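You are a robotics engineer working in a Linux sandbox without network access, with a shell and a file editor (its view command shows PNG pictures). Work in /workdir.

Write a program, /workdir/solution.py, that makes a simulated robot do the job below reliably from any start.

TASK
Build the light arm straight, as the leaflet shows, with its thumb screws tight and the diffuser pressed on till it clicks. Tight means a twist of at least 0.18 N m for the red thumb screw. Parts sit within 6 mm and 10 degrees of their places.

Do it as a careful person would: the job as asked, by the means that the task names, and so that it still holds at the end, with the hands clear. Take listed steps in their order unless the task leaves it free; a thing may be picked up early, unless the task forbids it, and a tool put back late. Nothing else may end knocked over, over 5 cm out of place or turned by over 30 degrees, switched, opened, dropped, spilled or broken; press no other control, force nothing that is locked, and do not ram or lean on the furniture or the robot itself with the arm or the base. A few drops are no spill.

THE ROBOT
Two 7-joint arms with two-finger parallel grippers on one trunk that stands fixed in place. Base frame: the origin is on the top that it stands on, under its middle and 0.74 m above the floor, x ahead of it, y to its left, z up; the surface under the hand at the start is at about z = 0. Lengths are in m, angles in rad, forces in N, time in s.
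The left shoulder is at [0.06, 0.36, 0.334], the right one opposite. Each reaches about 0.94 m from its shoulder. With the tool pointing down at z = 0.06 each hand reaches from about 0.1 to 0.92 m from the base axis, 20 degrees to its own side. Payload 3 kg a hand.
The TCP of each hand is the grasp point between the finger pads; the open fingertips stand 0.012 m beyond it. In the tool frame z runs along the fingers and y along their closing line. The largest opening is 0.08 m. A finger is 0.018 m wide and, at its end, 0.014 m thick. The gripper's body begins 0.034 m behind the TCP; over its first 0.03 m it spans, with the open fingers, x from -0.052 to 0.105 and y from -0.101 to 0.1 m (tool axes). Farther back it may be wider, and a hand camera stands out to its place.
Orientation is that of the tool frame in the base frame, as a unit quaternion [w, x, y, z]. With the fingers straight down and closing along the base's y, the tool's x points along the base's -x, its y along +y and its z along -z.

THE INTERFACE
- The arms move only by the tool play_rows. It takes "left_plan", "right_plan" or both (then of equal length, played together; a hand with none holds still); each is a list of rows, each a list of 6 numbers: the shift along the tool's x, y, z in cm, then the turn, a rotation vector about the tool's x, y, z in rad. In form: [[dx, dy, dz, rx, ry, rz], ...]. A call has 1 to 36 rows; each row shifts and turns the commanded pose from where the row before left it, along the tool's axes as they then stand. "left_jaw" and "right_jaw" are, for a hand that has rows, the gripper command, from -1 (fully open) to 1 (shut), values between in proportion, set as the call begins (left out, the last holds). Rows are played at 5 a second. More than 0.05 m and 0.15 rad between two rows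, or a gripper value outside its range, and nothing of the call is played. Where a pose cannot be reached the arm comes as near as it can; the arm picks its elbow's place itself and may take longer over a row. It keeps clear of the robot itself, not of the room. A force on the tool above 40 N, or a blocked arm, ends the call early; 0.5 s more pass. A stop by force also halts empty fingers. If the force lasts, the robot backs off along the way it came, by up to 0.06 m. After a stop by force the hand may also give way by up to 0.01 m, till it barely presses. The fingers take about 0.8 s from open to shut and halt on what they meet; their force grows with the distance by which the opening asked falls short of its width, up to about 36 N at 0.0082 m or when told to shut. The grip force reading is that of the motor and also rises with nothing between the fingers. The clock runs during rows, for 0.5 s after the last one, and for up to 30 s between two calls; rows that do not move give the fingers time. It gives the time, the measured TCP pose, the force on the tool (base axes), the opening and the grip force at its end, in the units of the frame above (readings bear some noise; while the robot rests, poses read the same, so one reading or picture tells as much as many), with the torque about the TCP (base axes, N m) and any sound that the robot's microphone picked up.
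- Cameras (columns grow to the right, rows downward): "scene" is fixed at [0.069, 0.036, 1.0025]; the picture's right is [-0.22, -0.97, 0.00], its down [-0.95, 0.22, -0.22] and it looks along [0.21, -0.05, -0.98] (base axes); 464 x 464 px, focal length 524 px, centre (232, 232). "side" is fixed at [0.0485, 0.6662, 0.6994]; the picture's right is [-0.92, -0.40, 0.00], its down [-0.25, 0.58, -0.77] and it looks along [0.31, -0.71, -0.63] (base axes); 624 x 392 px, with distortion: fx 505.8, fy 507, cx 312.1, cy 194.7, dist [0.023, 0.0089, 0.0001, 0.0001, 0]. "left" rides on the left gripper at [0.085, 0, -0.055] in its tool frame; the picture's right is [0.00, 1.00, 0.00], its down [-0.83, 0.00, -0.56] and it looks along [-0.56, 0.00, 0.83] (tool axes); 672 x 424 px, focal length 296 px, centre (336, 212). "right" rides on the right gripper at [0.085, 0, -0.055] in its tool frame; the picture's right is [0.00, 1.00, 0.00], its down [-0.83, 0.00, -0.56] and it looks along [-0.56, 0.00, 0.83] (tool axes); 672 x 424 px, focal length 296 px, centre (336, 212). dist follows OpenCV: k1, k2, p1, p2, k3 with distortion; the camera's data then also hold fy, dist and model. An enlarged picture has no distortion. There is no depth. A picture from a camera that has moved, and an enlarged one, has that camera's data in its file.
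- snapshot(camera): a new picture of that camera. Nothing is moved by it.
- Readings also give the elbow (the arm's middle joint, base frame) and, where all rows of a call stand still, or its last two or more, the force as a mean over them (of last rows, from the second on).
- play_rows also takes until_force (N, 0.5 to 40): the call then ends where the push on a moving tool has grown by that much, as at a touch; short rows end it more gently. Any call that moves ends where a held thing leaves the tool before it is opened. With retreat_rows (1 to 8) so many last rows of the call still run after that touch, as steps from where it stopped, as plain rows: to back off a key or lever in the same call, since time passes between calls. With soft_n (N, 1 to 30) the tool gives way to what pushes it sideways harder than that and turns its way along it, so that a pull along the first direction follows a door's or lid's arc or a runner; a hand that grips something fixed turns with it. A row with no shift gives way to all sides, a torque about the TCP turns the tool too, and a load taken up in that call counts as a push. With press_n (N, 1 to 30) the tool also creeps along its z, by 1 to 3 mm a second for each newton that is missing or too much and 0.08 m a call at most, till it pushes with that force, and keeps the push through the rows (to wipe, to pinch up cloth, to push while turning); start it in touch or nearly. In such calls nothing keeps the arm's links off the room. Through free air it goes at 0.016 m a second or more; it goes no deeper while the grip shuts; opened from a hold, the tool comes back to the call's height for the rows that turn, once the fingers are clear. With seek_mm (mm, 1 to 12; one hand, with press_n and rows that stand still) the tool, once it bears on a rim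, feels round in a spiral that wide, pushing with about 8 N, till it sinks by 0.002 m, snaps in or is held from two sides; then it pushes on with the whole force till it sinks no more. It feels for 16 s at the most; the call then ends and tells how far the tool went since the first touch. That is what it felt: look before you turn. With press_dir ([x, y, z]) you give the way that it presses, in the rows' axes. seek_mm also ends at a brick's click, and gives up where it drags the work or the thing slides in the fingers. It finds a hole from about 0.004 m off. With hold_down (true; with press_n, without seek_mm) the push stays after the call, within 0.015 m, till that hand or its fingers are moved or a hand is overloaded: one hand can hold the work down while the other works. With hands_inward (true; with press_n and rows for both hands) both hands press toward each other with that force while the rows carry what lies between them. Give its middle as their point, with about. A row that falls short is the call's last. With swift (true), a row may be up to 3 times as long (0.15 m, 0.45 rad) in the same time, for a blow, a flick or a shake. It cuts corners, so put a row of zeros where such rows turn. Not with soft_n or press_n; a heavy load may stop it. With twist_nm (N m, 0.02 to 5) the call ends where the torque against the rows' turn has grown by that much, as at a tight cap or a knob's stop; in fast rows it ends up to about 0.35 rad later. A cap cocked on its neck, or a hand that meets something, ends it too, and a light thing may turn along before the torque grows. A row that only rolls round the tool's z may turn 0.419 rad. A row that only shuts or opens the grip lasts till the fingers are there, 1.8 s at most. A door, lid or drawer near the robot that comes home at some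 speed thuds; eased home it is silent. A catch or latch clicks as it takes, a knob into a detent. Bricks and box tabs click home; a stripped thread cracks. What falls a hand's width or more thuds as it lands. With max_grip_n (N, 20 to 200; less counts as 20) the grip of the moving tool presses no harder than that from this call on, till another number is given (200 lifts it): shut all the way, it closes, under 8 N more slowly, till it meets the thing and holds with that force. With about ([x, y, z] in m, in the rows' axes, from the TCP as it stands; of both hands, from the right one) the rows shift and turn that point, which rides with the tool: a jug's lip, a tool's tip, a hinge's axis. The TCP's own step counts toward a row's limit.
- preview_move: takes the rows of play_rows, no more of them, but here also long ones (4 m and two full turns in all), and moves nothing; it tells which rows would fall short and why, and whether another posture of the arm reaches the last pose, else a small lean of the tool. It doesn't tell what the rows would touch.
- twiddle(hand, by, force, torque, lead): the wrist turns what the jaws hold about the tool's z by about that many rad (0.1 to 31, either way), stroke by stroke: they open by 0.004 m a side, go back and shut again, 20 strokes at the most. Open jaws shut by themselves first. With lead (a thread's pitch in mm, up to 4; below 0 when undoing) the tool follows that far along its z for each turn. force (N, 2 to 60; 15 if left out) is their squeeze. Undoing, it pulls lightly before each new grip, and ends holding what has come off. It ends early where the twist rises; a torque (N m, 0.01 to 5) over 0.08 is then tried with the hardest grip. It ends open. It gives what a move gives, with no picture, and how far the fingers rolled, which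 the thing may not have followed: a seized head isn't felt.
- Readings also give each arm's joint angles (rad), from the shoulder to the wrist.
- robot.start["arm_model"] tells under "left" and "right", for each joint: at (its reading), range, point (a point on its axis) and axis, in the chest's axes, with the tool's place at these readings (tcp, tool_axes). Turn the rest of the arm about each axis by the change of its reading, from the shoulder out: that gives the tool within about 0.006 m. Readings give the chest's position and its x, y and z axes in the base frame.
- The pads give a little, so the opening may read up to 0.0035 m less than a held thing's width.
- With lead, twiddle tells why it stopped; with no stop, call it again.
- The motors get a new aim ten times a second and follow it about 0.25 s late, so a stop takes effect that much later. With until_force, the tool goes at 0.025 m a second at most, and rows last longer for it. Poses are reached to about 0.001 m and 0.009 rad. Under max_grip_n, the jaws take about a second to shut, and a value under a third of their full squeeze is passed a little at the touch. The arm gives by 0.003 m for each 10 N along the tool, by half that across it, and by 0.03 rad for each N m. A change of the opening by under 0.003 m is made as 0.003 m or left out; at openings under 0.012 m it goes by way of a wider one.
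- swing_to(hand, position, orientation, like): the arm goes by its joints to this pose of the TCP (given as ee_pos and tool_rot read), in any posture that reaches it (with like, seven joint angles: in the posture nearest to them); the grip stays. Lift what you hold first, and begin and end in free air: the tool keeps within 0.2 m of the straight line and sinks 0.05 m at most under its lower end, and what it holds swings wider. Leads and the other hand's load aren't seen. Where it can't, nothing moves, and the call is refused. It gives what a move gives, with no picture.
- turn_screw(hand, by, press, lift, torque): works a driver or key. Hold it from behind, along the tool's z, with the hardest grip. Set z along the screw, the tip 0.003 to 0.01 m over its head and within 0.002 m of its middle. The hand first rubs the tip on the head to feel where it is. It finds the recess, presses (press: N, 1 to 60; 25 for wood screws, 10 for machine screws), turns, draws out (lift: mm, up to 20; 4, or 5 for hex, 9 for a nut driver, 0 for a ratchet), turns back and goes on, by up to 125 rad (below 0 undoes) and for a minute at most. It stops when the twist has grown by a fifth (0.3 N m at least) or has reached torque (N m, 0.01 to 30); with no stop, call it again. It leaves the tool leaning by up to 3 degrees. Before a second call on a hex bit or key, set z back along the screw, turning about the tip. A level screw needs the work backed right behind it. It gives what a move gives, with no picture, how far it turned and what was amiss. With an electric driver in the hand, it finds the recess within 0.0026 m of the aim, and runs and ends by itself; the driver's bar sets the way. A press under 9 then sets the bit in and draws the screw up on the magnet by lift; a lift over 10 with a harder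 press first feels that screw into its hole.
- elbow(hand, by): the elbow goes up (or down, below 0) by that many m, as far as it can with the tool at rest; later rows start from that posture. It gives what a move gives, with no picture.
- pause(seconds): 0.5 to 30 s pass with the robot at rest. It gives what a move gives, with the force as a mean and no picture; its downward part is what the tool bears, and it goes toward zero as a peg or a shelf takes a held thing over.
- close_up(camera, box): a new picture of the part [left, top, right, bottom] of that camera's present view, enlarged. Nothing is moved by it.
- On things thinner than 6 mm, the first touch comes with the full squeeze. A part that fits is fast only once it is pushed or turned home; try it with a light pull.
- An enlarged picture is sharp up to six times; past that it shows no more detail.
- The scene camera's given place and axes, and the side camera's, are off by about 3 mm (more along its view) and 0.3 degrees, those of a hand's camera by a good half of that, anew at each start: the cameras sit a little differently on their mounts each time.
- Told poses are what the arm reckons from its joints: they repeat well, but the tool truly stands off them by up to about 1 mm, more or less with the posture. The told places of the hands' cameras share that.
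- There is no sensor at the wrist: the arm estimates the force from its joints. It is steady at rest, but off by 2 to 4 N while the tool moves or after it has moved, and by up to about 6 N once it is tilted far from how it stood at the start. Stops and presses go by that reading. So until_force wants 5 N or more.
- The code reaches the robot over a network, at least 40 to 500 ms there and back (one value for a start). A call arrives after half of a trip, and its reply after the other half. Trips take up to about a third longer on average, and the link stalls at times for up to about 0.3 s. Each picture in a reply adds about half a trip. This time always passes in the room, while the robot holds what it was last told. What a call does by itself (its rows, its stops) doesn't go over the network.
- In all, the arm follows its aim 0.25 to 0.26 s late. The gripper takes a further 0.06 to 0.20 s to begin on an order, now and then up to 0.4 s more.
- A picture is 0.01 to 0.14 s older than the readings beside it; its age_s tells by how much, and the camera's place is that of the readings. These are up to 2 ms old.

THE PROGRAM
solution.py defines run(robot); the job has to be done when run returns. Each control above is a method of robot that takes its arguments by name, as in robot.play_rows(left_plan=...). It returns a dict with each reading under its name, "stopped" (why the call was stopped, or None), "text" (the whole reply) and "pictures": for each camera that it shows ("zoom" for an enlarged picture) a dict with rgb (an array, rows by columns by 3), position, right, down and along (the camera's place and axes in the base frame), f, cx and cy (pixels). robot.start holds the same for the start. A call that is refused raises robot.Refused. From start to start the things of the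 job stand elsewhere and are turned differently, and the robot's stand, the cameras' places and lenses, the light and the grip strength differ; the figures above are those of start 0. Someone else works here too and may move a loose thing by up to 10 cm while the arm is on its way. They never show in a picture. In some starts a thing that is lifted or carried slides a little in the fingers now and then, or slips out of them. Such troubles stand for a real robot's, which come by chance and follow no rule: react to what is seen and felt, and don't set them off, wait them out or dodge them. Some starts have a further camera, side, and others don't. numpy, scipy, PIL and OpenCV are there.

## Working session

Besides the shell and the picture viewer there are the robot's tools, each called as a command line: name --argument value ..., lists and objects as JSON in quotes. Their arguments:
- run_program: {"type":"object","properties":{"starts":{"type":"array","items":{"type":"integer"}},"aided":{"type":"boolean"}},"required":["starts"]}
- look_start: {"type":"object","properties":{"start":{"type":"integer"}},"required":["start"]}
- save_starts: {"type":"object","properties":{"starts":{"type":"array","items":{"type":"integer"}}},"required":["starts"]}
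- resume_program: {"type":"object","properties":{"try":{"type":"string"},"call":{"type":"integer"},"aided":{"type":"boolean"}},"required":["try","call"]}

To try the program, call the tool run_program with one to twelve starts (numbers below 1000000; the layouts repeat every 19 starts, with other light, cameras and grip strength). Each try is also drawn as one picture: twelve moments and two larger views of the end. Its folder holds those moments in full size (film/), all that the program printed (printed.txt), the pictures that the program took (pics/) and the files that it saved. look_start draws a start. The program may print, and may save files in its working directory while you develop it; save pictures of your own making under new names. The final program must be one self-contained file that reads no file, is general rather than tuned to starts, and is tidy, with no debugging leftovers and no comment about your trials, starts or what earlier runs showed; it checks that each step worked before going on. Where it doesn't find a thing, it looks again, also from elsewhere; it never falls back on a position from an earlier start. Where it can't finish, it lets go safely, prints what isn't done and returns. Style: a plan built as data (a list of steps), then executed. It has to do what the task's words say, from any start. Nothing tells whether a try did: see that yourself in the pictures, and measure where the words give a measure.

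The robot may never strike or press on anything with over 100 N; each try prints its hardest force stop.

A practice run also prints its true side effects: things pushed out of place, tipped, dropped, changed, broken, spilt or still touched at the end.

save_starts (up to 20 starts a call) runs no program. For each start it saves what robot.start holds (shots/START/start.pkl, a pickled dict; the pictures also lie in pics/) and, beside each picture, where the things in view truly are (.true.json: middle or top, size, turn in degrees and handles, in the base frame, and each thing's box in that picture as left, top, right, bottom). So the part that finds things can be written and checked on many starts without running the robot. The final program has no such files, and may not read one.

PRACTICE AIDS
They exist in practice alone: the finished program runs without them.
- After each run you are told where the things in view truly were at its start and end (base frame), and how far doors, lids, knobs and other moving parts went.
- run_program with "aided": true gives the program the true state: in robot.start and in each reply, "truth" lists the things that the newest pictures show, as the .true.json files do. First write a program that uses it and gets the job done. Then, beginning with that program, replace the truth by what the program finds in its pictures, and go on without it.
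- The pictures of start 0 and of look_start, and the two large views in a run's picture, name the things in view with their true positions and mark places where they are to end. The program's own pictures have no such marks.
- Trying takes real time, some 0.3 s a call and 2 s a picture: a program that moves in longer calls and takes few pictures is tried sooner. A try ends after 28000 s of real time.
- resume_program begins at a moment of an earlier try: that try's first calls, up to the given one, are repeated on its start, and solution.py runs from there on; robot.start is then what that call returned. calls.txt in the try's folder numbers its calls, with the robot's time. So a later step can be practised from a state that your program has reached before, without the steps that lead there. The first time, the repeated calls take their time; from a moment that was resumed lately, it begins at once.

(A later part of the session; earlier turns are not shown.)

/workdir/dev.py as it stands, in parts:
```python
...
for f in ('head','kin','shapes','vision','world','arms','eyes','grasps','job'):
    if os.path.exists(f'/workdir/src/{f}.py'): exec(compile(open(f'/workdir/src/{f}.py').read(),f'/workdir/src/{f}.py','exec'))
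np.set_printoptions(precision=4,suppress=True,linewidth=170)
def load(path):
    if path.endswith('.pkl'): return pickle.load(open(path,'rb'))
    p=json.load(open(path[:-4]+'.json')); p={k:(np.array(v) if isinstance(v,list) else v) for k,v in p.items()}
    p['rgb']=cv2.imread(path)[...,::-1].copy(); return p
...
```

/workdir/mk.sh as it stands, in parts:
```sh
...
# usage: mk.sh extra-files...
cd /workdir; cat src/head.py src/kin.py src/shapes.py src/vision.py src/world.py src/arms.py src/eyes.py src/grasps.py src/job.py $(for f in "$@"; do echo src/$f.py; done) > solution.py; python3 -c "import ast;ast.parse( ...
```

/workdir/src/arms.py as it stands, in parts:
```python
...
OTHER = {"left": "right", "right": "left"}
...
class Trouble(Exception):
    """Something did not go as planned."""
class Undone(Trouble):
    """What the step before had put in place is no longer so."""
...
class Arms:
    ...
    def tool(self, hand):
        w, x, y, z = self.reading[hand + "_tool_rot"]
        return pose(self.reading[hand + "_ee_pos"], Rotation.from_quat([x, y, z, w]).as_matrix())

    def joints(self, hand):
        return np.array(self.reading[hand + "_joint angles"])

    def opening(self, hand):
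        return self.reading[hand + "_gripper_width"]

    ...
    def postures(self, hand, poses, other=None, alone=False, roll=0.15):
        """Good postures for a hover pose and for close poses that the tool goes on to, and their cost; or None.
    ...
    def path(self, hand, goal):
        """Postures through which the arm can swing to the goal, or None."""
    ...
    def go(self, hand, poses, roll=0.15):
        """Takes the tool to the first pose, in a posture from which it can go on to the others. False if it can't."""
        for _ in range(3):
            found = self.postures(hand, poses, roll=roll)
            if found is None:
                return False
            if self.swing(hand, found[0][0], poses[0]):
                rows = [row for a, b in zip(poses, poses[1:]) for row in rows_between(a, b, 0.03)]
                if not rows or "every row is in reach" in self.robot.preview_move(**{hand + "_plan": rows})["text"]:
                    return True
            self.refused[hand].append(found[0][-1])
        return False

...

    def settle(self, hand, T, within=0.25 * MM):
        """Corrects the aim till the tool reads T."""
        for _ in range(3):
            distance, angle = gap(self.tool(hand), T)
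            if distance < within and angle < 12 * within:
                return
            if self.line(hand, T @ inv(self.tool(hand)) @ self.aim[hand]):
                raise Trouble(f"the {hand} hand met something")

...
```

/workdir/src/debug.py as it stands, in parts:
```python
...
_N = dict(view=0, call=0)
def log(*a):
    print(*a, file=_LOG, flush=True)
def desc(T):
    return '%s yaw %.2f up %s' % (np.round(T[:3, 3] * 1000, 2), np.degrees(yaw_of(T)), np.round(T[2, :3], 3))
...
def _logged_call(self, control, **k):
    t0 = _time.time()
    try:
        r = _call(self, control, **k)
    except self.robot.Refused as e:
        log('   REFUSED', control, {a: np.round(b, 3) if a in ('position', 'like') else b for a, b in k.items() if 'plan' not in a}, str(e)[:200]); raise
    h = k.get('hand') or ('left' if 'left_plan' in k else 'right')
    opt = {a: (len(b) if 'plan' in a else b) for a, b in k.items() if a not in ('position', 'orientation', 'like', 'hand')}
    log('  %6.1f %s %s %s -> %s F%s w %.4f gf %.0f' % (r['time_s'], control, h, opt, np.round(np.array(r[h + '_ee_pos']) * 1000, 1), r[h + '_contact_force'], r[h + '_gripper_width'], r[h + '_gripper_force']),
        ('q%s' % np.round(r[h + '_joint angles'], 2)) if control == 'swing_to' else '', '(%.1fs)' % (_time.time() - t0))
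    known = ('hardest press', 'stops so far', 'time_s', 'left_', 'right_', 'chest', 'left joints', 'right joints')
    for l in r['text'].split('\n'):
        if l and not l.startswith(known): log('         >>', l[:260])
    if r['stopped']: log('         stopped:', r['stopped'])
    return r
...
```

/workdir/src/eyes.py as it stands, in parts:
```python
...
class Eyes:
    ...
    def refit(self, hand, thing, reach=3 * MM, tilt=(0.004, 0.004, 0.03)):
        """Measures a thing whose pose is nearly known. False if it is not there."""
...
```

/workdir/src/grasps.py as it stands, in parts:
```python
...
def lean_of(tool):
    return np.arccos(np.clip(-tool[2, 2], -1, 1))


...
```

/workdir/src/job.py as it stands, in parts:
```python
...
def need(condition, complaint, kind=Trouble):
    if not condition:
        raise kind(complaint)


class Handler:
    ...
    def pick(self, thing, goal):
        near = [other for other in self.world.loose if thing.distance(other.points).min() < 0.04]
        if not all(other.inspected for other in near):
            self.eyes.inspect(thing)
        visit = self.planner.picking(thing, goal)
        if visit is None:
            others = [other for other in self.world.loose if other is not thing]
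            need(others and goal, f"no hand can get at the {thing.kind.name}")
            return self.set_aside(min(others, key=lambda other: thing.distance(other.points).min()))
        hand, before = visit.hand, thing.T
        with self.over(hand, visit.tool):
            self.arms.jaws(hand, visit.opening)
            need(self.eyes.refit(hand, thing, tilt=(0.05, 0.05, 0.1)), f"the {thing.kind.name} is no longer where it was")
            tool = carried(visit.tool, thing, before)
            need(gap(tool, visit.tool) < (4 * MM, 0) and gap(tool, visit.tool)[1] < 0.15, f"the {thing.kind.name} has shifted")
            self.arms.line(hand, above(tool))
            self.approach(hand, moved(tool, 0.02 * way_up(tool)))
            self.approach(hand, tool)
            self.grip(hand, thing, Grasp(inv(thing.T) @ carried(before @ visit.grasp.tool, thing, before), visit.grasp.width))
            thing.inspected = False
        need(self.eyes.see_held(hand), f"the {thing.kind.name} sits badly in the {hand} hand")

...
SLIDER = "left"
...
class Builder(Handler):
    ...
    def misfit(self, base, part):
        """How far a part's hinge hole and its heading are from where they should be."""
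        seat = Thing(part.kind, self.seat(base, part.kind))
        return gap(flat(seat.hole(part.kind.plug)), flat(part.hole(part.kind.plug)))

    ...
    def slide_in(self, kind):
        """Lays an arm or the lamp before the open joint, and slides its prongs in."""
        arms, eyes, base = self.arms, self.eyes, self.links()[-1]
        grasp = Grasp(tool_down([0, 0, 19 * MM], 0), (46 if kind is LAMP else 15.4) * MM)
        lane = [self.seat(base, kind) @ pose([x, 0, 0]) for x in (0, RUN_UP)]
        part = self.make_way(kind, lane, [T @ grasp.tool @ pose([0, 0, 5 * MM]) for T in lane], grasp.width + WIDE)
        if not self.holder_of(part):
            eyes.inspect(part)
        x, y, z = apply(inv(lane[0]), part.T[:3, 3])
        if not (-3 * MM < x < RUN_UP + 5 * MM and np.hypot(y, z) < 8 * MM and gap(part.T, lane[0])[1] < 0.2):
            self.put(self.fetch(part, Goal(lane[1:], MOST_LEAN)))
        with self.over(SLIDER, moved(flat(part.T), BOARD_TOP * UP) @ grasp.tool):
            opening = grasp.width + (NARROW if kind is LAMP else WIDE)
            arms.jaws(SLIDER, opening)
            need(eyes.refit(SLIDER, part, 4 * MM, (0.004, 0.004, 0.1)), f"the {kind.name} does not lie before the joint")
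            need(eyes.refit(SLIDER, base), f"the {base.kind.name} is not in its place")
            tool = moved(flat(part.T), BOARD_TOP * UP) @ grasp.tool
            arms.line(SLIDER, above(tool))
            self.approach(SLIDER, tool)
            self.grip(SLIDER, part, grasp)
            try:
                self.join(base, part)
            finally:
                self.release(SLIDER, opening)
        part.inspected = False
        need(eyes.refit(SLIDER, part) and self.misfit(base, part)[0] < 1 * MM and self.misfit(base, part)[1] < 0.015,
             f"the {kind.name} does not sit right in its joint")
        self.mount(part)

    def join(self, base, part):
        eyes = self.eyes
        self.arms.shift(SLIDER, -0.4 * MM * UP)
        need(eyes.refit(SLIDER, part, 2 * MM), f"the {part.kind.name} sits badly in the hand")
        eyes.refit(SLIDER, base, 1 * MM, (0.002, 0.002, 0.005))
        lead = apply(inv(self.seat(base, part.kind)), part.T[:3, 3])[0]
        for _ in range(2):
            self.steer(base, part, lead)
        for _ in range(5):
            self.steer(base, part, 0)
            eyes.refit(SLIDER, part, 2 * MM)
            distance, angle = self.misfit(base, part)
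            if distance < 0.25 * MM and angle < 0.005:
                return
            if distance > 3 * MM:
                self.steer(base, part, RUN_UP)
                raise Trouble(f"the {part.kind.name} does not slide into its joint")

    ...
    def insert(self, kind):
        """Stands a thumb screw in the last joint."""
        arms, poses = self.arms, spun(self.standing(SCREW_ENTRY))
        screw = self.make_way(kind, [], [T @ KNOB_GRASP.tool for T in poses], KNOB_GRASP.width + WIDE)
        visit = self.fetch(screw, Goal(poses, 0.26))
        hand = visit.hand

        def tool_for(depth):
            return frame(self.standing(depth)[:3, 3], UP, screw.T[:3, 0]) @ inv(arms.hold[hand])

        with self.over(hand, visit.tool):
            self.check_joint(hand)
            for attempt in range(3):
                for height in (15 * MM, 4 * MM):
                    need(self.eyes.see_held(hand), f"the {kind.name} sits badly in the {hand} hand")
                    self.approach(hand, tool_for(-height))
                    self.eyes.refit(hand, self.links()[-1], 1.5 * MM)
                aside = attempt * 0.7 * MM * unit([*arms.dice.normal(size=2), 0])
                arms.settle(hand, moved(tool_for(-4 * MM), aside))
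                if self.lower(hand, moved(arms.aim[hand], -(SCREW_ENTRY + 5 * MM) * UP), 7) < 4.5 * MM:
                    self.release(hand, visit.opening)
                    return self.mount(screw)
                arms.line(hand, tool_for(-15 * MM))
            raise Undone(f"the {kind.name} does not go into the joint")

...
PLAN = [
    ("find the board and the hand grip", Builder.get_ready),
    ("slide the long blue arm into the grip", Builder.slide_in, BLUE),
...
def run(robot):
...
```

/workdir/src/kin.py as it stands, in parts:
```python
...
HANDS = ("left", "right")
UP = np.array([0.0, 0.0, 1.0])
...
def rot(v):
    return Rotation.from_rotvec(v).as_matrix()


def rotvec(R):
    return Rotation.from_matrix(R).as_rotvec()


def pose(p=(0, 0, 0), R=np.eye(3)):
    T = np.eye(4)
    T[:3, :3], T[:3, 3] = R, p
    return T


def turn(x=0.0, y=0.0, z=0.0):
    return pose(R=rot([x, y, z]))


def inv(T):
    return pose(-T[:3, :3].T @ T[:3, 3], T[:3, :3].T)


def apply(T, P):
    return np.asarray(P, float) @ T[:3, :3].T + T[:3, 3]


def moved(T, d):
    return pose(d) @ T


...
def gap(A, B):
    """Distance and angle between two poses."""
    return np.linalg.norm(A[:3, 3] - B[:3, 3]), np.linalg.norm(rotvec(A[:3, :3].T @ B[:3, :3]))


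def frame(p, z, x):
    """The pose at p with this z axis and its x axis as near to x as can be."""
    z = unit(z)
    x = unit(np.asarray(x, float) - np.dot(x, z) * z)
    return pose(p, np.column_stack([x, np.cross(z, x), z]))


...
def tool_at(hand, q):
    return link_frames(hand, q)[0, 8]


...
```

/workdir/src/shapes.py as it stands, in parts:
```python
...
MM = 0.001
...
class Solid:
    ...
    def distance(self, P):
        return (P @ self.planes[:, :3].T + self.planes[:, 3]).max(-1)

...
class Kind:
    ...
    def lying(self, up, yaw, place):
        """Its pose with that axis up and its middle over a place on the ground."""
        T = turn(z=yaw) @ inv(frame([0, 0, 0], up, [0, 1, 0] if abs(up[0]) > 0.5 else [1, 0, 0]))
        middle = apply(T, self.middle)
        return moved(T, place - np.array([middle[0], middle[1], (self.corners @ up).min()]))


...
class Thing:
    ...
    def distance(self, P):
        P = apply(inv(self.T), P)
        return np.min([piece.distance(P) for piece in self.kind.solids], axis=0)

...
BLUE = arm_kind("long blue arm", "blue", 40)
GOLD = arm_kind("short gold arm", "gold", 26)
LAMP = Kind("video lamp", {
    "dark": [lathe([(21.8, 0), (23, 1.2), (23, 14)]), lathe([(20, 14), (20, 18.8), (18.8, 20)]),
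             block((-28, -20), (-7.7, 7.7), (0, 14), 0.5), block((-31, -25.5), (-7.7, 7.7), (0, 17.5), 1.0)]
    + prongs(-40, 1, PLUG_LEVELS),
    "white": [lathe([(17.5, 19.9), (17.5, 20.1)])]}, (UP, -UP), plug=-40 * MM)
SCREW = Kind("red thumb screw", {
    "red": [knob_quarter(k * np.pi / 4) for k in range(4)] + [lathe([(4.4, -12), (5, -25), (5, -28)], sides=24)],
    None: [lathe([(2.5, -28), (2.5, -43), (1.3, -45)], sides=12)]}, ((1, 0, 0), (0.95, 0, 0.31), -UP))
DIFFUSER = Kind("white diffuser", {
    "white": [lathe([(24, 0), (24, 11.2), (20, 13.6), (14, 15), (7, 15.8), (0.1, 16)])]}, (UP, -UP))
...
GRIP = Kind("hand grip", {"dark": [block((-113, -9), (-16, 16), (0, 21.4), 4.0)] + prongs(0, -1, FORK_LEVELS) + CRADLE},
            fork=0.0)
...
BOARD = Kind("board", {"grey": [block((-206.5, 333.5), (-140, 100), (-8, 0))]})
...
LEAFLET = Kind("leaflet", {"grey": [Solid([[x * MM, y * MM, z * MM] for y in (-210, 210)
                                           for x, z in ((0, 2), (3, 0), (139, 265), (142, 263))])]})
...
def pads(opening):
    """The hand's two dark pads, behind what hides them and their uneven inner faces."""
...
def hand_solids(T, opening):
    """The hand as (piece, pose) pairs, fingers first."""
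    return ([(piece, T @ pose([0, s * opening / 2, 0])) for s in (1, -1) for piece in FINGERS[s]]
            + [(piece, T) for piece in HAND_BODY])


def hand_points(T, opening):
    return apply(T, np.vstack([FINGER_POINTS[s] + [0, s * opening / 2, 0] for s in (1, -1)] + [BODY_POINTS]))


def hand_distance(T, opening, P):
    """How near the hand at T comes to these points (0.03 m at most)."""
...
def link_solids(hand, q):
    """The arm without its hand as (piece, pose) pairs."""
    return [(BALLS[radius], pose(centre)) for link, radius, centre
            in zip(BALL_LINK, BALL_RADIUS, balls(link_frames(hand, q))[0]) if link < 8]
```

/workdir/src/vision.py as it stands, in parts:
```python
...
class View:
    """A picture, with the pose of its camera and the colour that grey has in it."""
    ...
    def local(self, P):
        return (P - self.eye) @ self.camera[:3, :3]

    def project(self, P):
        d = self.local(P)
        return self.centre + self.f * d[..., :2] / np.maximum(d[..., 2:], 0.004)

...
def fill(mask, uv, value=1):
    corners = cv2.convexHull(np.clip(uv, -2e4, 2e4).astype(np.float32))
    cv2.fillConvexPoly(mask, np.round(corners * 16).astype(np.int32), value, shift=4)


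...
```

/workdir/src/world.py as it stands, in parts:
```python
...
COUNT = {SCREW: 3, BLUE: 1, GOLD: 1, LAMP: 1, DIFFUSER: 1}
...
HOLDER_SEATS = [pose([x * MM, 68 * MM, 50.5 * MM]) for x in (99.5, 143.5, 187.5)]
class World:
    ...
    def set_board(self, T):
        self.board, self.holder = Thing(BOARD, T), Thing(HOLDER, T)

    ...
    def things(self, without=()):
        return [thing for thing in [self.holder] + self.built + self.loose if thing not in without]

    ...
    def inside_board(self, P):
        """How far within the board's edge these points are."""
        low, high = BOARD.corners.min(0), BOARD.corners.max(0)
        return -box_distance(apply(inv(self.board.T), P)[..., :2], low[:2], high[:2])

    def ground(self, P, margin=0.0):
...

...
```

```bash
cd /workdir && python3 - <<'E'
s=open('src/job.py').read()
s=s.replace('need(gap(tool, visit.tool) < (4 * MM, 0) and gap(tool, visit.tool)[1] < 0.15, f"the {thing.kind.name} has shifted")','need(within(gap(tool, visit.tool), 4 * MM, 0.15), f"the {thing.kind.name} has shifted")')
s=s.replace('''        need(eyes.refit(SLIDER, part) and self.misfit(base, part)[0] < 1 * MM and self.misfit(base, part)[1] < 0.015,
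''','''        need(eyes.refit(SLIDER, part) and within(self.misfit(base, part), 1 * MM, 0.015),
''')
s=s.replace('''        distance, angle = self.misfit(base, part)
        need(distance < 1.5 * MM and angle < 0.03, f''','''        need(within(self.misfit(base, part), 1.5 * MM, 0.03), f''')
s=s.replace('''            distance, angle = self.misfit(base, part)
            if distance < 0.25 * MM and angle < 0.005:
                return
            if distance > 3 * MM:''','''            if within(self.misfit(base, part), 0.25 * MM, 0.005):
                return
            if not within(self.misfit(base, part), 3 * MM, 0.2):''')
s=s.replace('raise Undone(f"the {kind.name} does not go into the joint")','raise Trouble(f"the {kind.name} does not go into the joint")')
open('src/job.py','w').write(s)
s=open('src/kin.py').read()
s=s.replace('''def frame(p, z, x):''','''def within(difference, distance, angle):
    return difference[0] < distance and difference[1] < angle


def frame(p, z, x):''')
open('src/kin.py','w').write(s)
s=open('src/arms.py').read()
s=s.replace('''            distance, angle = gap(self.tool(hand), T)
            if distance < within and angle < 12 * within:
''','''            if within(gap(self.tool(hand), T), 0.3 * MM, 0.004):
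''').replace("def settle(self, hand, T, within=0.25 * MM):","def settle(self, hand, T):")
open('src/arms.py','w').write(s)
E
cat >> src/debug.py <<'E'
def _wrap(cls, name, before=None, after=None):
    old = getattr(cls, name)
    def new(self, *a, **k):
        t0 = _time.process_time()
        if before: log(before(self, *a, **k))
        r = old(self, *a, **k)
        if after: log(after(self, r, *a, **k), '[%.1fs cpu]' % (_time.process_time() - t0))
        return r
    setattr(cls, name, new)
def _vd(v):
    if not v: return 'None'
    return '%s tool %s z %s y %s lean %.0f open %.0f cost %.2f | grasp %s z %s w %.1f' % (v.hand, np.round(v.tool[:3, 3] * 1000, 1), np.round(v.tool[:3, 2], 2), np.round(v.tool[:3, 1], 2), np.degrees(lean_of(v.tool)), v.opening * 1000, v.cost, np.round(v.grasp.tool[:3, 3] * 1000, 1), np.round(v.grasp.tool[:3, 2], 2), v.grasp.width * 1000)
_last = {}
_bf = best_fit
def best_fit(view, kind, guesses, *terms):
    r = _bf(view, kind, guesses, *terms); _last.update(share=r[1], guess=guesses[0], n=len(guesses), T=r[0], terms=terms[1:], view=getattr(view, 'number', 0)); return r
def _fd(t):
    d = _last['T'] @ inv(_last['guess']); m = apply(_last['guess'], t.kind.middle)
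    _pk.dump(dict(kind=t.kind.name, **_last), open('f%03d.pkl' % _N['view'], 'wb'))
    return '%s share %.2f (%d) %s moved %s %.1fdeg' % (t.kind.name, _last['share'], _last['n'], desc(t.T), np.round((apply(d, m) - m) * 1000, 2), np.degrees(gap(d, np.eye(4))[1]))
def _hd(s, h): return 'hold %s axis %s' % (np.round(s.arms.hold[h][:3, 3] * 1000, 2), np.round(s.arms.hold[h][:3, 2], 3))
_id = World.identify
def _ident(self, view, maps, kind, uv, hiders):
    r = _id(self, view, maps, kind, uv, hiders); log('     identify', kind.name, '%.2f' % r[0], desc(r[1]) if r[1] is not None else None)
    if r[1] is not None: _pk.dump(dict(kind=kind.name, T=r[1], share=r[0]), open('f%03d.pkl' % _N['view'], 'wb'))
    return r
World.identify = _ident
_wrap(Eyes, 'refit', after=lambda s, r, h, t, *a, **k: 'REFIT %s %s' % (r, _fd(t)))
_wrap(Eyes, 'see_held', after=lambda s, r, h: 'HELD %s %s %s' % (r, _fd(s.arms.held[h]), _hd(s, h)))
_wrap(Eyes, 'see_offered', after=lambda s, r, h, t: 'OFFERED %s %s' % (r, _fd(t)))
_wrap(Eyes, 'calibrate', after=lambda s, r, h: 'CALIBRATED %s %s %s' % (h, np.round(s.error[h][:3, 3] * 1000, 2), np.round(rotvec(s.error[h][:3, :3]) * 1000, 1)))
_wrap(Eyes, 'measure_grip', after=lambda s, r, c: 'GRIP %s leaflet %s scene error %s' % (desc(s.world.built[0].T), desc(s.world.leaflet.T), desc(s.error['scene'])))
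_wrap(Eyes, 'survey', before=lambda s: 'SURVEY', after=lambda s, r: 'SURVEYED ' + '; '.join('%s %s%s' % (t.kind.name.split()[1], np.round(t.middle * 1000), '*' * t.inspected) for t in s.world.loose))
_wrap(Eyes, 'inspect', before=lambda s, t: 'INSPECT %s %s' % (t.kind.name, desc(t.T)), after=lambda s, r, t: 'INSPECTED')
_wrap(Planner, 'picking', after=lambda s, r, t, g: 'PICKING %s %s: %s' % (t.kind.name, 'goal' if g else 'aside', _vd(r)))
_wrap(Planner, 'setting_aside', after=lambda s, r, *a: 'ASIDE %s' % _vd(r))
_wrap(Planner, 'meeting', after=lambda s, r, g, a, b: 'MEETING %s %d spread %.0f %s' % (g, len(r), np.degrees(np.arccos(np.clip(a.tool[:3, 2] @ b.tool[:3, 2], -1, 1))), r and np.round(r[0][:3, 2], 2)))
_wrap(Handler, 'fetch', after=lambda s, r, t, g: 'FETCHED %s' % _vd(r))
_wrap(Builder, 'misfit', after=lambda s, r, b, p: '     misfit %.2f mm %.2f deg' % (r[0] * 1000, np.degrees(r[1])))
_print = print
def print(*a, **k):
    _print(*a, **k)
    if 'file' not in k: log('=====', *a)
E
cat > fake.py <<'E'
"""Crude stand-in for the robot, to find crashes and planner gaps offline."""
import sys,os,json,glob,time
os.makedirs('/workdir/tmp/fk%s'%sys.argv[1],exist_ok=True); 
src=''.join(open(f'/workdir/src/{f}.py').read() for f in ('head','kin','shapes','vision','world','arms','eyes','grasps','job','debug'))
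os.chdir('/workdir/tmp/fk%s'%sys.argv[1]); open('s.py','w').write(src); exec(compile(src,os.path.abspath('s.py'),'exec'))
cv2.setNumThreads(1)
S=int(sys.argv[1]); rng=np.random.default_rng(S+int(os.environ.get('SEED',0))); SLIP=float(os.environ.get('SLIP',0)); MOVE=float(os.environ.get('MOVE',0))
KINDS={k.name:k for k in (BLUE,GOLD,LAMP,SCREW,DIFFUSER,GRIP)}
COL=dict(red=(170,30,25),blue=(25,70,150),gold=(190,150,30),dark=(35,35,38),white=(200,200,195),grey=(140,142,138)); COL[None]=(120,120,120)
class Fake:
    class Refused(Exception): pass
    def __init__(s):
        tr={}
        for f in glob.glob(f'/workdir/shots/{S%19}/pics/*.true.json'):
            for t in json.load(open(f))['things']: tr[(t['name'],tuple(t['centre']))]=t
        tr=list(tr.values()); g=[t for t in tr if t['name']=='hand grip'][0]; l=[t for t in tr if 'leaflet' in t['name']][0]
        w=s.w=World(); w.set_board(pose([g['centre'][0],g['centre'][1]-0.0525,0.008])@turn(z=-np.pi/2)); w.built=[Thing(GRIP,w.board.T)]
        w.leaflet=Thing(LEAFLET,pose([*l['centre'][:2],0])@turn(z=np.radians(l['yaw']+90))@pose([-0.0965,0,0]))
        for t in tr:
            K=KINDS.get(t['name'])
            if K not in COUNT: continue
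            p=np.array(t['centre']); p[2]=w.ground(p); yaw=np.radians(t['yaw'])
            if K is SCREW:
                if t['tilt']==0: T=min((w.board.T@h for h in HOLDER_SEATS),key=lambda T:np.linalg.norm(T[:2,3]-p[:2]))
                else: T=K.lying(K.ups[2 if t['tilt']>170 else 1 if t['tilt']<80 else 0],yaw+np.pi*rng.integers(2),p)
            else: T=K.lying(UP,yaw,p)
            P=apply(T,K.points); T=moved(T,-UP*min(0,(P[:,2]-w.ground(P)).min()))
            w.loose.append(Thing(K,T))
        s.q={'left':np.array([0.098,-0.487,0.016,2.506,0.01,1.122,0.11]),'right':np.array([0.248,0.281,0.075,1.829,-0.023,1.033,0.333])}
        s.T={h:tool_at(h,s.q[h]) for h in HANDS}; s.o=dict.fromkeys(HANDS,0.08); s.held={}; s.t=0; s.start=s.reply(); s.said=set()
    def reply(s,stopped=None):
        r=dict(stopped=stopped,text='',time_s=s.t)
        for h in HANDS:
            x,y,z,w=Rotation.from_matrix(s.T[h][:3,:3]).as_quat()
            r.update({h+'_ee_pos':s.T[h][:3,3].tolist(),h+'_tool_rot':[w,x,y,z],h+'_joint angles':s.q[h].tolist(),h+'_gripper_width':s.o[h],h+'_gripper_force':0,h+'_contact_force':[0,0,0]})
        return r
    def warn(s,m):
        if m[:30] not in s.said: print('!!! FAKE',m,'t=%.0f'%s.t)
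        s.said.add(m[:30])
    def set(s,h,T,like=None):
        Q=postures(h,T); like=s.q[h] if like is None else like
        if not len(Q): s.warn('unreachable'); return
        s.q[h]=Q[np.linalg.norm(Q-like,axis=1).argmin()]; s.T[h]=T
        if h in s.held: s.held[h][0].T=T@s.held[h][1]
        mine=s.held.get(h,[None])[0]
        for t in s.w.things():
            if t is not mine and np.linalg.norm(t.middle-T[:3,3])<0.25 and hand_distance(T,s.o[h],t.points)<0: s.warn(f'{h} hits {t.kind.name} {hand_distance(T,s.o[h],t.points)*1000:.1f}')
        P=hand_points(T,s.o[h])
        if s.w.leaflet.distance(P).min()<0: s.warn(f'{h} hits leaflet')
        if (P[:,2]-s.w.ground(P)).min()<0: s.warn(f'{h} hits ground')
        if hand_distance(s.T[OTHER[h]],s.o[OTHER[h]],P)<0: s.warn('hands collide')
    def pause(s,seconds): s.t+=seconds; return s.reply()
    def preview_move(s,**k): return dict(text='every row is in reach')
    def drop(s,t,spread=0.0):
        P=t.points; K=t.kind
        if K is SCREW and t.T[2,2]>0.95 and abs(t.T[2,3]-0.0585)<0.002: return
        if K is DIFFUSER and any(o.kind is LAMP and np.linalg.norm(o.T[:3,3]+0.014*UP-t.T[:3,3])<0.003 for o in s.w.loose): return
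        low=(P[:,2]-s.w.ground(P)).min()
        if low<0.002 and max(t.T[2,:3]@u for u in K.ups)>0.99 or K is SCREW and low<0.002 and abs(t.T[2,2])<0.4: t.T=moved(t.T,-low*UP); return
        for _ in range(200):
            p=t.middle+rng.normal(0,0.03,3); p[2]=s.w.ground(p); T=K.lying(K.ups[rng.integers(len(K.ups))],rng.uniform(0,7),p); n=Thing(K,T)
            if all(o is t or n.distance(o.points).min()>0.002 for o in s.w.things()) and abs(s.w.inside_board(p))>K.radius and s.w.leaflet.distance(n.points).min()>0.002: break
        t.T=T; print('--- FAKE: fell',K.name,desc(T))
    def swing_to(s,hand,position,orientation,like):
        w,x,y,z=orientation; T=pose(position,Rotation.from_quat([x,y,z,w]).as_matrix()); q0=s.q[hand]; s.t+=3
        for q in np.linspace(q0,like,6)[1:-1]: s.set(hand,tool_at(hand,q),q)
        if hand in s.held and rng.random()<SLIP:
            t=s.held.pop(hand)[0]; s.o[hand]=0; s.drop(t); return s.reply('the held thing left the tool')
        s.set(hand,T,np.array(like))
        if hand not in s.held and rng.random()<MOVE:
            t=min(s.w.loose,key=lambda t:np.linalg.norm(t.middle-T[:3,3]))
            if abs(apply(inv(s.w.board.T),t.middle)[1])>0.004 and all(t is not v[0] for v in s.held.values()): t.T=moved(t.T,0.01*UP); s.drop(t)
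        return s.reply()
    def play_rows(s,until_force=None,max_grip_n=None,**k):
        h='left' if 'left_plan' in k else 'right'; s.t+=0.5+0.2*len(k[h+'_plan'])
        assert len(k[h+'_plan'])<=36 and all(np.linalg.norm(r[:3])<=5 and np.linalg.norm(r[3:])<=0.15 for r in k[h+'_plan'])
        if h+'_jaw' in k:
            o=(1-k[h+'_jaw'])*0.04
            if o>s.o[h] and h in s.held:
                t=s.held.pop(h)[0]
                if not any(v[0] is t for v in s.held.values()): s.drop(t)
            elif o<s.o[h]:
                for t in s.w.loose:
                    P=apply(inv(s.T[h]),t.points); P=P[(np.abs(P-[0,0,0.003])<[0.009,s.o[h]/2,0.009]).all(1)]
                    if len(P)>3 and np.ptp(P[:,1])>o:
                        o=np.ptp(P[:,1]); 
                        if t.kind is SCREW and o<0.02 and o>0.0122:
                            ax=inv(s.T[h])[:3,:3]@t.T[:3,2]; c=apply(t.T,[0,0,-0.006]); t.T=pose(c,rot(s.T[h][:3,:3]@np.cross(ax,[0,np.sign(ax[1]),0])))@pose(-c)@t.T; o=0.012
                            P=apply(inv(s.T[h]),c[None])
                        t.T=moved(t.T,-s.T[h][:3,1]*(P[:,1].max()+P[:,1].min())/2); s.held[h]=(t,inv(s.T[h])@t.T)
            s.o[h]=o
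        for r in k[h+'_plan']:
            if not any(r): continue
            n=4 if until_force else 1; T0=s.T[h]
            for i in range(1,n+1):
                T=T0@pose(np.array(r[:3])/100*i/n,rot(np.array(r[3:])*i/n))
                if until_force and T[2,3]<s.T[h][2,3]-1e-4:
                    if h in s.held and len(s.held)==1:
                        t,H=s.held[h]; z=(T@H)[2,3]
                        if t.kind is SCREW and (T@H)[2,2]>0.95 and z<0.0583 or t.kind is DIFFUSER and z<0.0218 and abs(apply(inv(s.w.board.T),t.middle)[1])<0.004: return s.reply('force')
                    elif s.o[h]==0 and T[2,3]<0.0503: return s.reply('force')
                s.set(h,T)
        return s.reply()
    def twiddle(s,hand,by,torque,lead):
        t=min((t for t in s.w.loose if t.kind is SCREW),key=lambda t:np.linalg.norm(t.T[:3,3]-s.T[hand][:3,3])); s.t+=60
        d=min(0.0024,t.T[2,3]-0.0535); t.T=moved(t.T,-d*UP); s.o[hand]=0.0385; s.set(hand,moved(s.T[hand],-d*UP))
        return s.reply('the twist at the wrist rose to the torque asked for' if d<0.0024 else None)
    def shot(s,camera,box=None):
        if camera=='scene': C=frame([0.069,0.036,1.0025],[0.21,-0.05,-0.98],[-0.22,-0.97,0]); W,H,f=464,464,524
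        else: C=s.T[camera]@frame([0.085,0,-0.055],[-0.5625,0,0.8268],[0,1,0]); W,H,f=672,424,296
        cx,cy=W/2,H/2
        if box: k=W/(box[2]-box[0]); cx,cy,f=(cx-box[0])*k,(cy-box[1])*k,f*k
        pic=dict(position=C[:3,3],right=C[:3,0],down=C[:3,1],along=C[:3,2],f=f*2,cx=cx*2,cy=cy*2,rgb=np.zeros((2*H,2*W,3),np.uint8)); v=View(pic,C,1); im=pic['rgb']; im[:]=(95,120,138)
        def draw(P,c):
            d=v.local(P)[:,2]
            if d.max()<0.02: return
            if d.min()<0.02:
                a,b=P[d>=0.02],P[d<0.02]; da,db=d[d>=0.02][:,None,None],d[d<0.02][None,:,None]
                P=np.vstack([a,(a[:,None]+(b[None]-a[:,None])*(da-0.02)/(da-db)).reshape(-1,3)])
            fill(im,v.project(P),c)
        draw(apply(s.w.board.T,BOARD.corners),COL['grey']); draw(apply(s.w.leaflet.T,LEAFLET.corners),(175,172,165))
        items=[]
        for t in s.w.things():
            for col,ps in t.kind.layers.items():
                for p in ps: P=apply(t.T,p.corners); items.append((np.linalg.norm(t.middle-v.eye)+(0 if t.kind is not SCREW else -0.01),np.linalg.norm(P.mean(0)-v.eye),P,COL[col]))
        for h in HANDS:
            hs=hand_solids(s.T[h],s.o[h])
            for p,T in link_solids(h,s.q[h])*(h!=camera)+hs[:4 if h==camera else None]:
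                P=apply(T,p.corners); items.append((np.linalg.norm(P.mean(0)-v.eye)-0.004,0,P,(190,195,195)))
            for p in pads(s.o[h]).layers['dark']: P=apply(s.T[h],p.corners); items.append((np.linalg.norm(P.mean(0)-v.eye)-0.03*(h==camera and h not in s.held),0,P,COL['dark']))
        for _,_,P,c in sorted(items,key=lambda i:(-i[0],-i[1])): draw(P,c)
        pic.update(rgb=cv2.resize(im,(W,H),interpolation=cv2.INTER_AREA),f=f,cx=cx,cy=cy); return pic
    def snapshot(s,camera): return dict(pictures={camera:s.shot(camera)})
    def close_up(s,camera,box): return dict(pictures={'zoom':s.shot(camera,box)})
r=Fake(); t0=time.time(); run(r)
print('layout',S,'sim %.0f s, cpu %.0f s, %d views'%(r.t,time.time()-t0,_N['view']))
for t in r.w.loose: print('  ',t.kind.name,desc(inv(r.w.board.T)@t.T))
E
export OMP_NUM_THREADS=1 OPENBLAS_NUM_THREADS=1; timeout 550 python3 fake.py 0 2>&1 | tail -40
```

```text
Done: find the board and the hand grip
Done: slide the long blue arm into the grip
Done: stand the first thumb screw in its joint
Done: tighten the first thumb screw
Done: slide the short gold arm into the blue one
Done: stand the second thumb screw in its joint
Done: tighten the second thumb screw
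Done: slide the lamp into the gold arm
Done: stand the third thumb screw in its joint
Done: tighten the third thumb screw
--- FAKE: fell white diffuser [264.94  -7.82   8.  ] yaw 17.85 up [0. 0. 1.]
--- FAKE: fell white diffuser [275.45  30.06   8.  ] yaw 170.55 up [0. 0. 1.]
--- FAKE: fell white diffuser [256.4   60.15   8.  ] yaw -44.84 up [0. 0. 1.]
Done: set the diffuser on the lamp
Done: press the diffuser on till it clicks
layout 0 sim 1046 s, cpu 45 s, 123 views
   long blue arm [39.97 -0.02  0.07] yaw -0.02 up [-0.002  0.001  1.   ]
   short gold arm [105.86  -0.07   0.04] yaw -0.02 up [-0.001 -0.001  1.   ]
   video lamp [171.86  -0.08   0.01] yaw -0.02 up [-0.  0.  1.]
   red thumb screw [-0.08 -0.04 45.5 ] yaw -165.00 up [0. 0. 1.]
   red thumb screw [131.75  -0.11  45.5 ] yaw -165.01 up [-0.001 -0.     1.   ]
   red thumb screw [79.81 -0.07 45.5 ] yaw -164.96 up [ 0. -0.  1.]
   white diffuser [171.83  -0.07  14.3 ] yaw 56.21 up [ 0. -0.  1.]
```

```bash
cd /workdir && grep -E "PICKING|ASIDE|MEETING|FETCHED|=====|SURVEYED" tmp/fk0/log.txt | cut -c1-260; grep -A60 "tighten the third" tmp/fk0/log.txt | cut -c1-220 | tail -48
```

```text
===== Done: find the board and the hand grip
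SURVEYED thumb [421.  87.  19.]; thumb [509. -37.  12.]; blue [274. 220.  17.]; gold [282.  -9.  19.]; lamp [238. 126.  18.]; thumb [ 263. -123.   21.]; diffuser [ 300. -198.   16.] [1.8s cpu]
PICKING long blue arm goal: right tool [274.  220.   22.8] z [-0. -0. -1.] y [-0.5  -0.87  0.  ] lean 0 open 29 cost 0.43 | grasp [ 0.   0.  14.8] z [ 0.  0. -1.] w 15.4 [0.1s cpu]
FETCHED right tool [364.9  28.6  22.7] z [ 0.  0. -1.] y [-1. -0. -0.] lean 0 open 30 cost 0.41 | grasp [-0.   0.  14.7] z [-0.  0. -1.] w 15.9 [0.3s cpu]
===== Done: slide the long blue arm into the grip
SURVEYED thumb [421.  87.  19.]; thumb [509. -37.  12.]; gold [282.  -9.  19.]; lamp [238. 126.  18.]; thumb [ 263. -123.   21.]; diffuser [ 300. -198.   16.] [1.4s cpu]
PICKING red thumb screw goal: left tool [419.7  87.4  24.6] z [ 0. -0. -1.] y [ 0.67  0.74 -0.  ] lean 0 open 24 cost 0.31 | grasp [  4.  -0. -23.] z [-1.  0. -0.] w 10.0 [0.6s cpu]
MEETING left 26 spread 90 [ 0.36 -0.3  -0.88] [0.1s cpu]
FETCHED right tool [365.   93.5  59.8] z [-0. -0. -1.] y [-0.97 -0.26  0.  ] lean 0 open 40 cost 0.27 | grasp [-0.1  0.1  1.1] z [ 0.  0. -1.] w 25.5 [2.3s cpu]
===== Done: stand the first thumb screw in its joint
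===== Done: tighten the first thumb screw
SURVEYED thumb [509. -37.  12.]; gold [282.  -9.  19.]; lamp [238. 126.  18.]; thumb [ 263. -123.   21.]; diffuser [ 300. -198.   16.] [1.2s cpu]
PICKING short gold arm goal: right tool [283.1  -9.   22.8] z [ 0. -0. -1.] y [ 0.93 -0.37  0.  ] lean 0 open 29 cost 0.53 | grasp [ 0.   0.  14.8] z [ 0.  0. -1.] w 15.4 [0.1s cpu]
FETCHED right tool [364.9 -37.4  22.7] z [-0. -0. -1.] y [-1.  0.  0.] lean 0 open 30 cost 0.42 | grasp [-0.1  0.  14.7] z [ 0. -0. -1.] w 15.9 [0.3s cpu]
===== Done: slide the short gold arm into the blue one
SURVEYED thumb [509. -37.  12.]; lamp [238. 126.  18.]; thumb [ 263. -123.   21.]; diffuser [ 300. -198.   16.] [0.8s cpu]
PICKING red thumb screw goal: left tool [ 263.5 -123.1   25.1] z [-0.01  0.03 -1.  ] y [-0.93 -0.37 -0.  ] lean 2 open 24 cost 0.39 | grasp [  4.   -0.1 -23. ] z [-1.    0.04  0.  ] w 10.0 [0.3s cpu]
MEETING left 26 spread 90 [ 0.36 -0.3  -0.88] [0.1s cpu]
FETCHED right tool [365.   13.6  59.8] z [-0.  0. -1.] y [-0.97 -0.26  0.  ] lean 0 open 40 cost 0.27 | grasp [0.1 0.1 1.1] z [ 0. -0. -1.] w 25.5 [2.2s cpu]
===== Done: stand the second thumb screw in its joint
===== Done: tighten the second thumb screw
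SURVEYED thumb [509. -37.  12.]; lamp [238. 126.  18.]; diffuser [ 302. -198.   12.]* [0.5s cpu]
PICKING video lamp goal: right tool [248.2 133.3  22.4] z [-0.  0. -1.] y [ 0.19 -0.98 -0.  ] lean 0 open 60 cost 0.62 | grasp [ 0.   0.  14.3] z [ 0.  0. -1.] w 46.0 [0.6s cpu]
FETCHED right tool [ 364.9 -103.4   22.4] z [ 0. -0. -1.] y [-0.91  0.42 -0.  ] lean 0 open 60 cost 0.70 | grasp [-0.  -0.  14.4] z [ 0.  0. -1.] w 46.4 [0.8s cpu]
===== Done: slide the lamp into the gold arm
SURVEYED thumb [509. -37.  12.]; diffuser [ 302. -198.   12.]* [0.3s cpu]
PICKING red thumb screw goal: left tool [504.6 -52.9  31.1] z [ 0.  0. -1.] y [0.26 0.97 0.  ] lean 0 open 26 cost 0.30 | grasp [18.5  0.  -6. ] z [-1. -0.  0.] w 12.0 [0.9s cpu]
ASIDE left tool [243.3 -11.6  39.2] z [-0. -0. -1.] y [ 0.71  0.71 -0.  ] lean 0 open 27 cost 0.36 | grasp [18.7  0.1 -6. ] z [-1.  0.  0.] w 12.5 [0.1s cpu]
PICKING red thumb screw goal: left tool [255.5   0.3  24.6] z [ 0.  0. -1.] y [ 0.71 -0.71 -0.  ] lean 0 open 24 cost 0.39 | grasp [  4.   0. -23.] z [-1. -0. -0.] w 10.0 [0.7s cpu]
MEETING left 26 spread 90 [ 0.36 -0.3  -0.88] [0.1s cpu]
FETCHED right tool [365.  -38.3  59.8] z [ 0.  0. -1.] y [-0.97 -0.26 -0.  ] lean 0 open 40 cost 0.28 | grasp [-0.1  0.1  1.1] z [ 0. -0. -1.] w 25.5 [4.5s cpu]
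===== Done: stand the third thumb screw in its joint
===== Done: tighten the third thumb screw
SURVEYED diffuser [ 302. -198.   12.]* [0.2s cpu]
PICKING white diffuser goal: left tool [ 301.5 -198.    22.9] z [-0. -0. -1.] y [ 0.74 -0.67 -0.  ] lean 0 open 62 cost 0.40 | grasp [ 0.  -0.  -2.6] z [-0.  0.  1.] w 48.0 [3.8s cpu]
ASIDE left tool [254.9   0.1  26.9] z [-0.  0. -1.] y [0.63 0.78 0.  ] lean 0 open 62 cost 0.38 | grasp [ 0.1 -0.1 -2.9] z [ 0. -0.  1.] w 48.3 [0.1s cpu]
===== --- FAKE: fell white diffuser [264.94  -7.82   8.  ] yaw 17.85 up [0. 0. 1.]
PICKING white diffuser goal: left tool [265.8  -7.8  23. ] z [ 0. -0. -1.] y [0.75 0.66 0.  ] lean 0 open 62 cost 0.46 | grasp [ 0.   0.  -2.6] z [-0. -0.  1.] w 48.0 [6.1s cpu]
ASIDE left tool [255.    0.   26.8] z [ 0.  0. -1.] y [ 0.72 -0.69 -0.  ] lean 0 open 62 cost 0.37 | grasp [-0.  -0.  -2.8] z [-0. -0.  1.] w 48.5 [0.1s cpu]
===== --- FAKE: fell white diffuser [275.45  30.06   8.  ] yaw 170.55 up [0. 0. 1.]
PICKING white diffuser goal: right tool [276.2  29.9  22.9] z [ 0.  0. -1.] y [-0.09  1.   -0.  ] lean 0 open 62 cost 0.46 | grasp [ 0.  -0.  -2.6] z [-0.  0.  1.] w 48.0 [4.7s cpu]
ASIDE right tool [255.    0.   26.7] z [ 0.   -0.01 -1.  ] y [-0.66 -0.75  0.  ] lean 0 open 62 cost 0.37 | grasp [ 0.   0.  -2.7] z [-0.01 -0.    1.  ] w 48.4 [0.1s cpu]
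===== --- FAKE: fell white diffuser [256.4   60.15   8.  ] yaw -44.84 up [0. 0. 1.]
PICKING white diffuser goal: right tool [256.5  59.9  22. ] z [-0. -0. -1.] y [-0.64  0.77  0.  ] lean 0 open 62 cost 0.57 | grasp [ 0.   0.  13.8] z [ 0.  0. -1.] w 48.0 [0.8s cpu]
FETCHED right tool [364.8 -78.4  36.1] z [-0. -0. -1.] y [-0.77  0.63  0.  ] lean 0 open 62 cost 0.38 | grasp [-0.  -0.  13.9] z [-0. -0. -1.] w 48.3 [18.9s cpu]
===== Done: set the diffuser on the lamp
===== Done: press the diffuser on till it clicks
===== layout 0 sim 1046 s, cpu 45 s, 123 views
=====    long blue arm [39.97 -0.02  0.07] yaw -0.02 up [-0.002  0.001  1.   ]
=====    short gold arm [105.86  -0.07   0.04] yaw -0.02 up [-0.001 -0.001  1.   ]
=====    video lamp [171.86  -0.08   0.01] yaw -0.02 up [-0.  0.  1.]
=====    red thumb screw [-0.08 -0.04 45.5 ] yaw -165.00 up [0. 0. 1.]
=====    red thumb screw [131.75  -0.11  45.5 ] yaw -165.01 up [-0.001 -0.     1.   ]
=====    red thumb screw [79.81 -0.07 45.5 ] yaw -164.96 up [ 0. -0.  1.]
=====    white diffuser [171.83  -0.07  14.3 ] yaw 56.21 up [ 0. -0.  1.]
  view 105 left f 1251
REFIT True white diffuser share 1.00 (1) [ 301.15 -198.84   19.59] yaw -3.54 up [ 0.001 -0.001 -1.   ] moved [-0.34 -0.8  -0.76] 0.1deg [0.0s cpu]
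   930.1 play_rows left {'left_plan': 1} -> [ 301.1 -198.8  115. ] F[0, 0, 0] w 0.0620 gf 0  (0.0s)
   931.2 play_rows left {'left_plan': 3, 'until_force': 10} -> [ 301.1 -198.8   42.2] F[0, 0, 0] w 0.0620 gf 0  (0.0s)
   931.9 play_rows left {'left_plan': 1, 'until_force': 10} -> [ 301.2 -198.8   22.2] F[0, 0, 0] w 0.0620 gf 0  (0.0s)
   932.6 play_rows left {'left_plan': 1, 'left_jaw': 1.0, 'max_grip_n': 20} -> [ 301.2 -198.8   22.2] F[0, 0, 0] w 0.0478 gf 0  (0.0s)
   934.7 play_rows left {'left_plan': 8} -> [ 301.1 -198.8  115. ] F[0, 0, 0] w 0.0478 gf 0  (0.0s)
   935.2 pause right {'seconds': 0.5} -> [ 420. -380.  330.] F[0, 0, 0] w 0.0385 gf 0  (0.0s)
  view 106 left f 708
HELD True white diffuser share 0.86 (1) [ 301.06 -198.94  112.09] yaw -3.54 up [-0.002  0.003 -1.   ] moved [-0.11 -0.13 -0.31] 0.3deg hold [-0.13  0.01  2.91] axis [-0.005 -0.     1.   ] [0.0s cpu]
ASIDE left tool [254.9   0.1  26.9] z [-0.  0. -1.] y [0.63 0.78 0.  ] lean 0 open 62 cost 0.38 | grasp [ 0.1 -0.1 -2.9] z [ 0. -0.  1.] w 48.3 [0.1s cpu]
   938.2 swing_to left {} -> [254.9   0.1 115. ] F[0, 0, 0] w 0.0478 gf 0 q[ 0.67  0.06  0.4   2.7  -0.05  0.4   0.43] (0.0s)
   938.7 pause right {'seconds': 0.5} -> [ 420. -380.  330.] F[0, 0, 0] w 0.0385 gf 0  (0.0s)
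  view 107 left f 708
HELD True white diffuser share 0.77 (1) [254.98  -0.01 112.09] yaw 90.00 up [ 0.001 -0.    -1.   ] moved [-0.02  0.01  0.01] 0.0deg hold [-0.12  0.    2.9 ] axis [-0.004  0.     1.   ] [0.0s cpu]
   939.4 play_rows left {'left_plan': 1} -> [254.9   0.1 115. ] F[0, 0, 0] w 0.0478 gf 0  (0.0s)
   944.5 play_rows left {'left_plan': 23, 'until_force': 8} -> [254.9   0.1  26.2] F[0, 0, 0] w 0.0478 gf 0  (0.2s)
===== --- FAKE: fell white diffuser [264.94  -7.82   8.  ] yaw 17.85 up [0. 0. 1.]
   945.2 play_rows left {'left_plan': 1, 'left_jaw': -0.5577699458502969} -> [254.9   0.1  26.2] F[0, 0, 0] w 0.0623 gf 0  (0.0s)
   947.3 play_rows left {'left_plan': 8} -> [254.9   0.1 115. ] F[0, 0, 0] w 0.0623 gf 0  (0.0s)
INSPECT white diffuser [255.   -0.   23.3] yaw 90.00 up [-0. -0. -1.]
   950.3 swing_to left {} -> [295.  -0. 120.] F[0, 0, 0] w 0.0623 gf 0 q[ 0.76  0.08  0.23  2.63 -0.04  0.43 -2.12] (0.0s)
   950.8 pause right {'seconds': 0.5} -> [ 420. -380.  330.] F[0, 0, 0] w 0.0385 gf 0  (0.0s)
  view 108 left f 1137
     identify white diffuser 1.00 [265.76  -7.77  20.36] yaw -4.57 up [ 0.  0. -1.]
INSPECTED [0.4s cpu]
PICKING white diffuser goal: left tool [265.8  -7.8  23. ] z [ 0. -0. -1.] y [0.75 0.66 0.  ] lean 0 open 62 cost 0.46 | grasp [ 0.   0.  -2.6] z [-0. -0.  1.] w 48.0 [6.1s cpu]
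   953.8 swing_to left {} -> [265.7  -7.8 115. ] F[0, 0, 0] w 0.0623 gf 0 q[ 0.79  0.08  0.26  2.66 -0.05  0.4   0.25] (0.0s)
   954.5 play_rows left {'left_plan': 1, 'left_jaw': -0.55} -> [265.7  -7.8 115. ] F[0, 0, 0] w 0.0620 gf 0  (0.0s)
   955.0 pause right {'seconds': 0.5} -> [ 420. -380.  330.] F[0, 0, 0] w 0.0385 gf 0  (0.0s)
  view 109 left f 1251
REFIT True white diffuser share 1.00 (1) [264.8   -7.66  19.55] yaw -4.66 up [ 0.  0. -1.] moved [-0.96  0.11 -0.81] 0.1deg [0.0s cpu]
   955.7 play_rows left {'left_plan': 1} -> [264.8  -7.7 115. ] F[0, 0, 0] w 0.0620 gf 0  (0.0s)
   956.8 play_rows left {'left_plan': 3, 'until_force': 10} -> [264.8  -7.7  42.1] F[0, 0, 0] w 0.0620 gf 0  (0.0s)
   957.5 play_rows left {'left_plan': 1, 'until_force': 10} -> [264.8  -7.7  22.1] F[0, 0, 0] w 0.0620 gf 0  (0.0s)
   958.2 play_rows left {'left_plan': 1, 'left_jaw': 1.0, 'max_grip_n': 20} -> [264.8  -7.7  22.1] F[0, 0, 0] w 0.0480 gf 0  (0.0s)
   960.3 play_rows left {'left_plan': 8} -> [264.8  -7.7 115. ] F[0, 0, 0] w 0.0480 gf 0  (0.0s)
   960.8 pause right {'seconds': 0.5} -> [ 420. -380.  330.] F[0, 0, 0] w 0.0385 gf 0  (0.0s)
  view 110 left f 708
HELD True white diffuser share 0.82 (1) [264.83  -7.72 112.18] yaw -4.65 up [ 0.004  0.001 -1.   ] moved [ 0.07 -0.06 -0.22] 0.2deg hold [-0.07  0.    2.82] axis [-0.003  0.002  1.   ] [0.0s cpu]
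ASIDE left tool [255.    0.   26.8] z [ 0.  0. -1.] y [ 0.72 -0.69 -0.  ] lean 0 open 62 cost 0.37 | grasp [-0.  -0.  -2.8] z [-0. -0.  1.] w 48.5 [0.1s cpu]
   963.8 swing_to left {} -> [255.1  -0.1 115. ] F[0, 0, 0] w 0.0480 gf 0 q[ 0.68  0.06  0.38  2.7  -0.06  0.4  -1.22] (0.0s)
   964.3 pause right {'seconds': 0.5} -> [ 420. -380.  330.] F[0, 0, 0] w 0.0385 gf 0  (0.0s)
  view 111 left f 708
HELD True white diffuser share 0.90 (1) [255.08  -0.13 112.14] yaw -90.05 up [-0.001  0.001 -1.   ] moved [-0.03 -0.02 -0.04] 0.1deg hold [-0.1   0.    2.86] axis [-0.003 -0.     1.   ] [0.0s cpu]
   965.0 play_rows left {'left_plan': 1} -> [255.1   0.1 115. ] F[0, 0, 0] w 0.0480 gf 0  (0.0s)
   970.1 play_rows left {'left_plan': 23, 'until_force': 8} -> [255.1   0.1  26.2] F[0, 0, 0] w 0.0480 gf 0  (0.3s)
===== --- FAKE: fell white diffuser [275.45  30.06   8.  ] yaw 170.55 up [0. 0. 1.]
```

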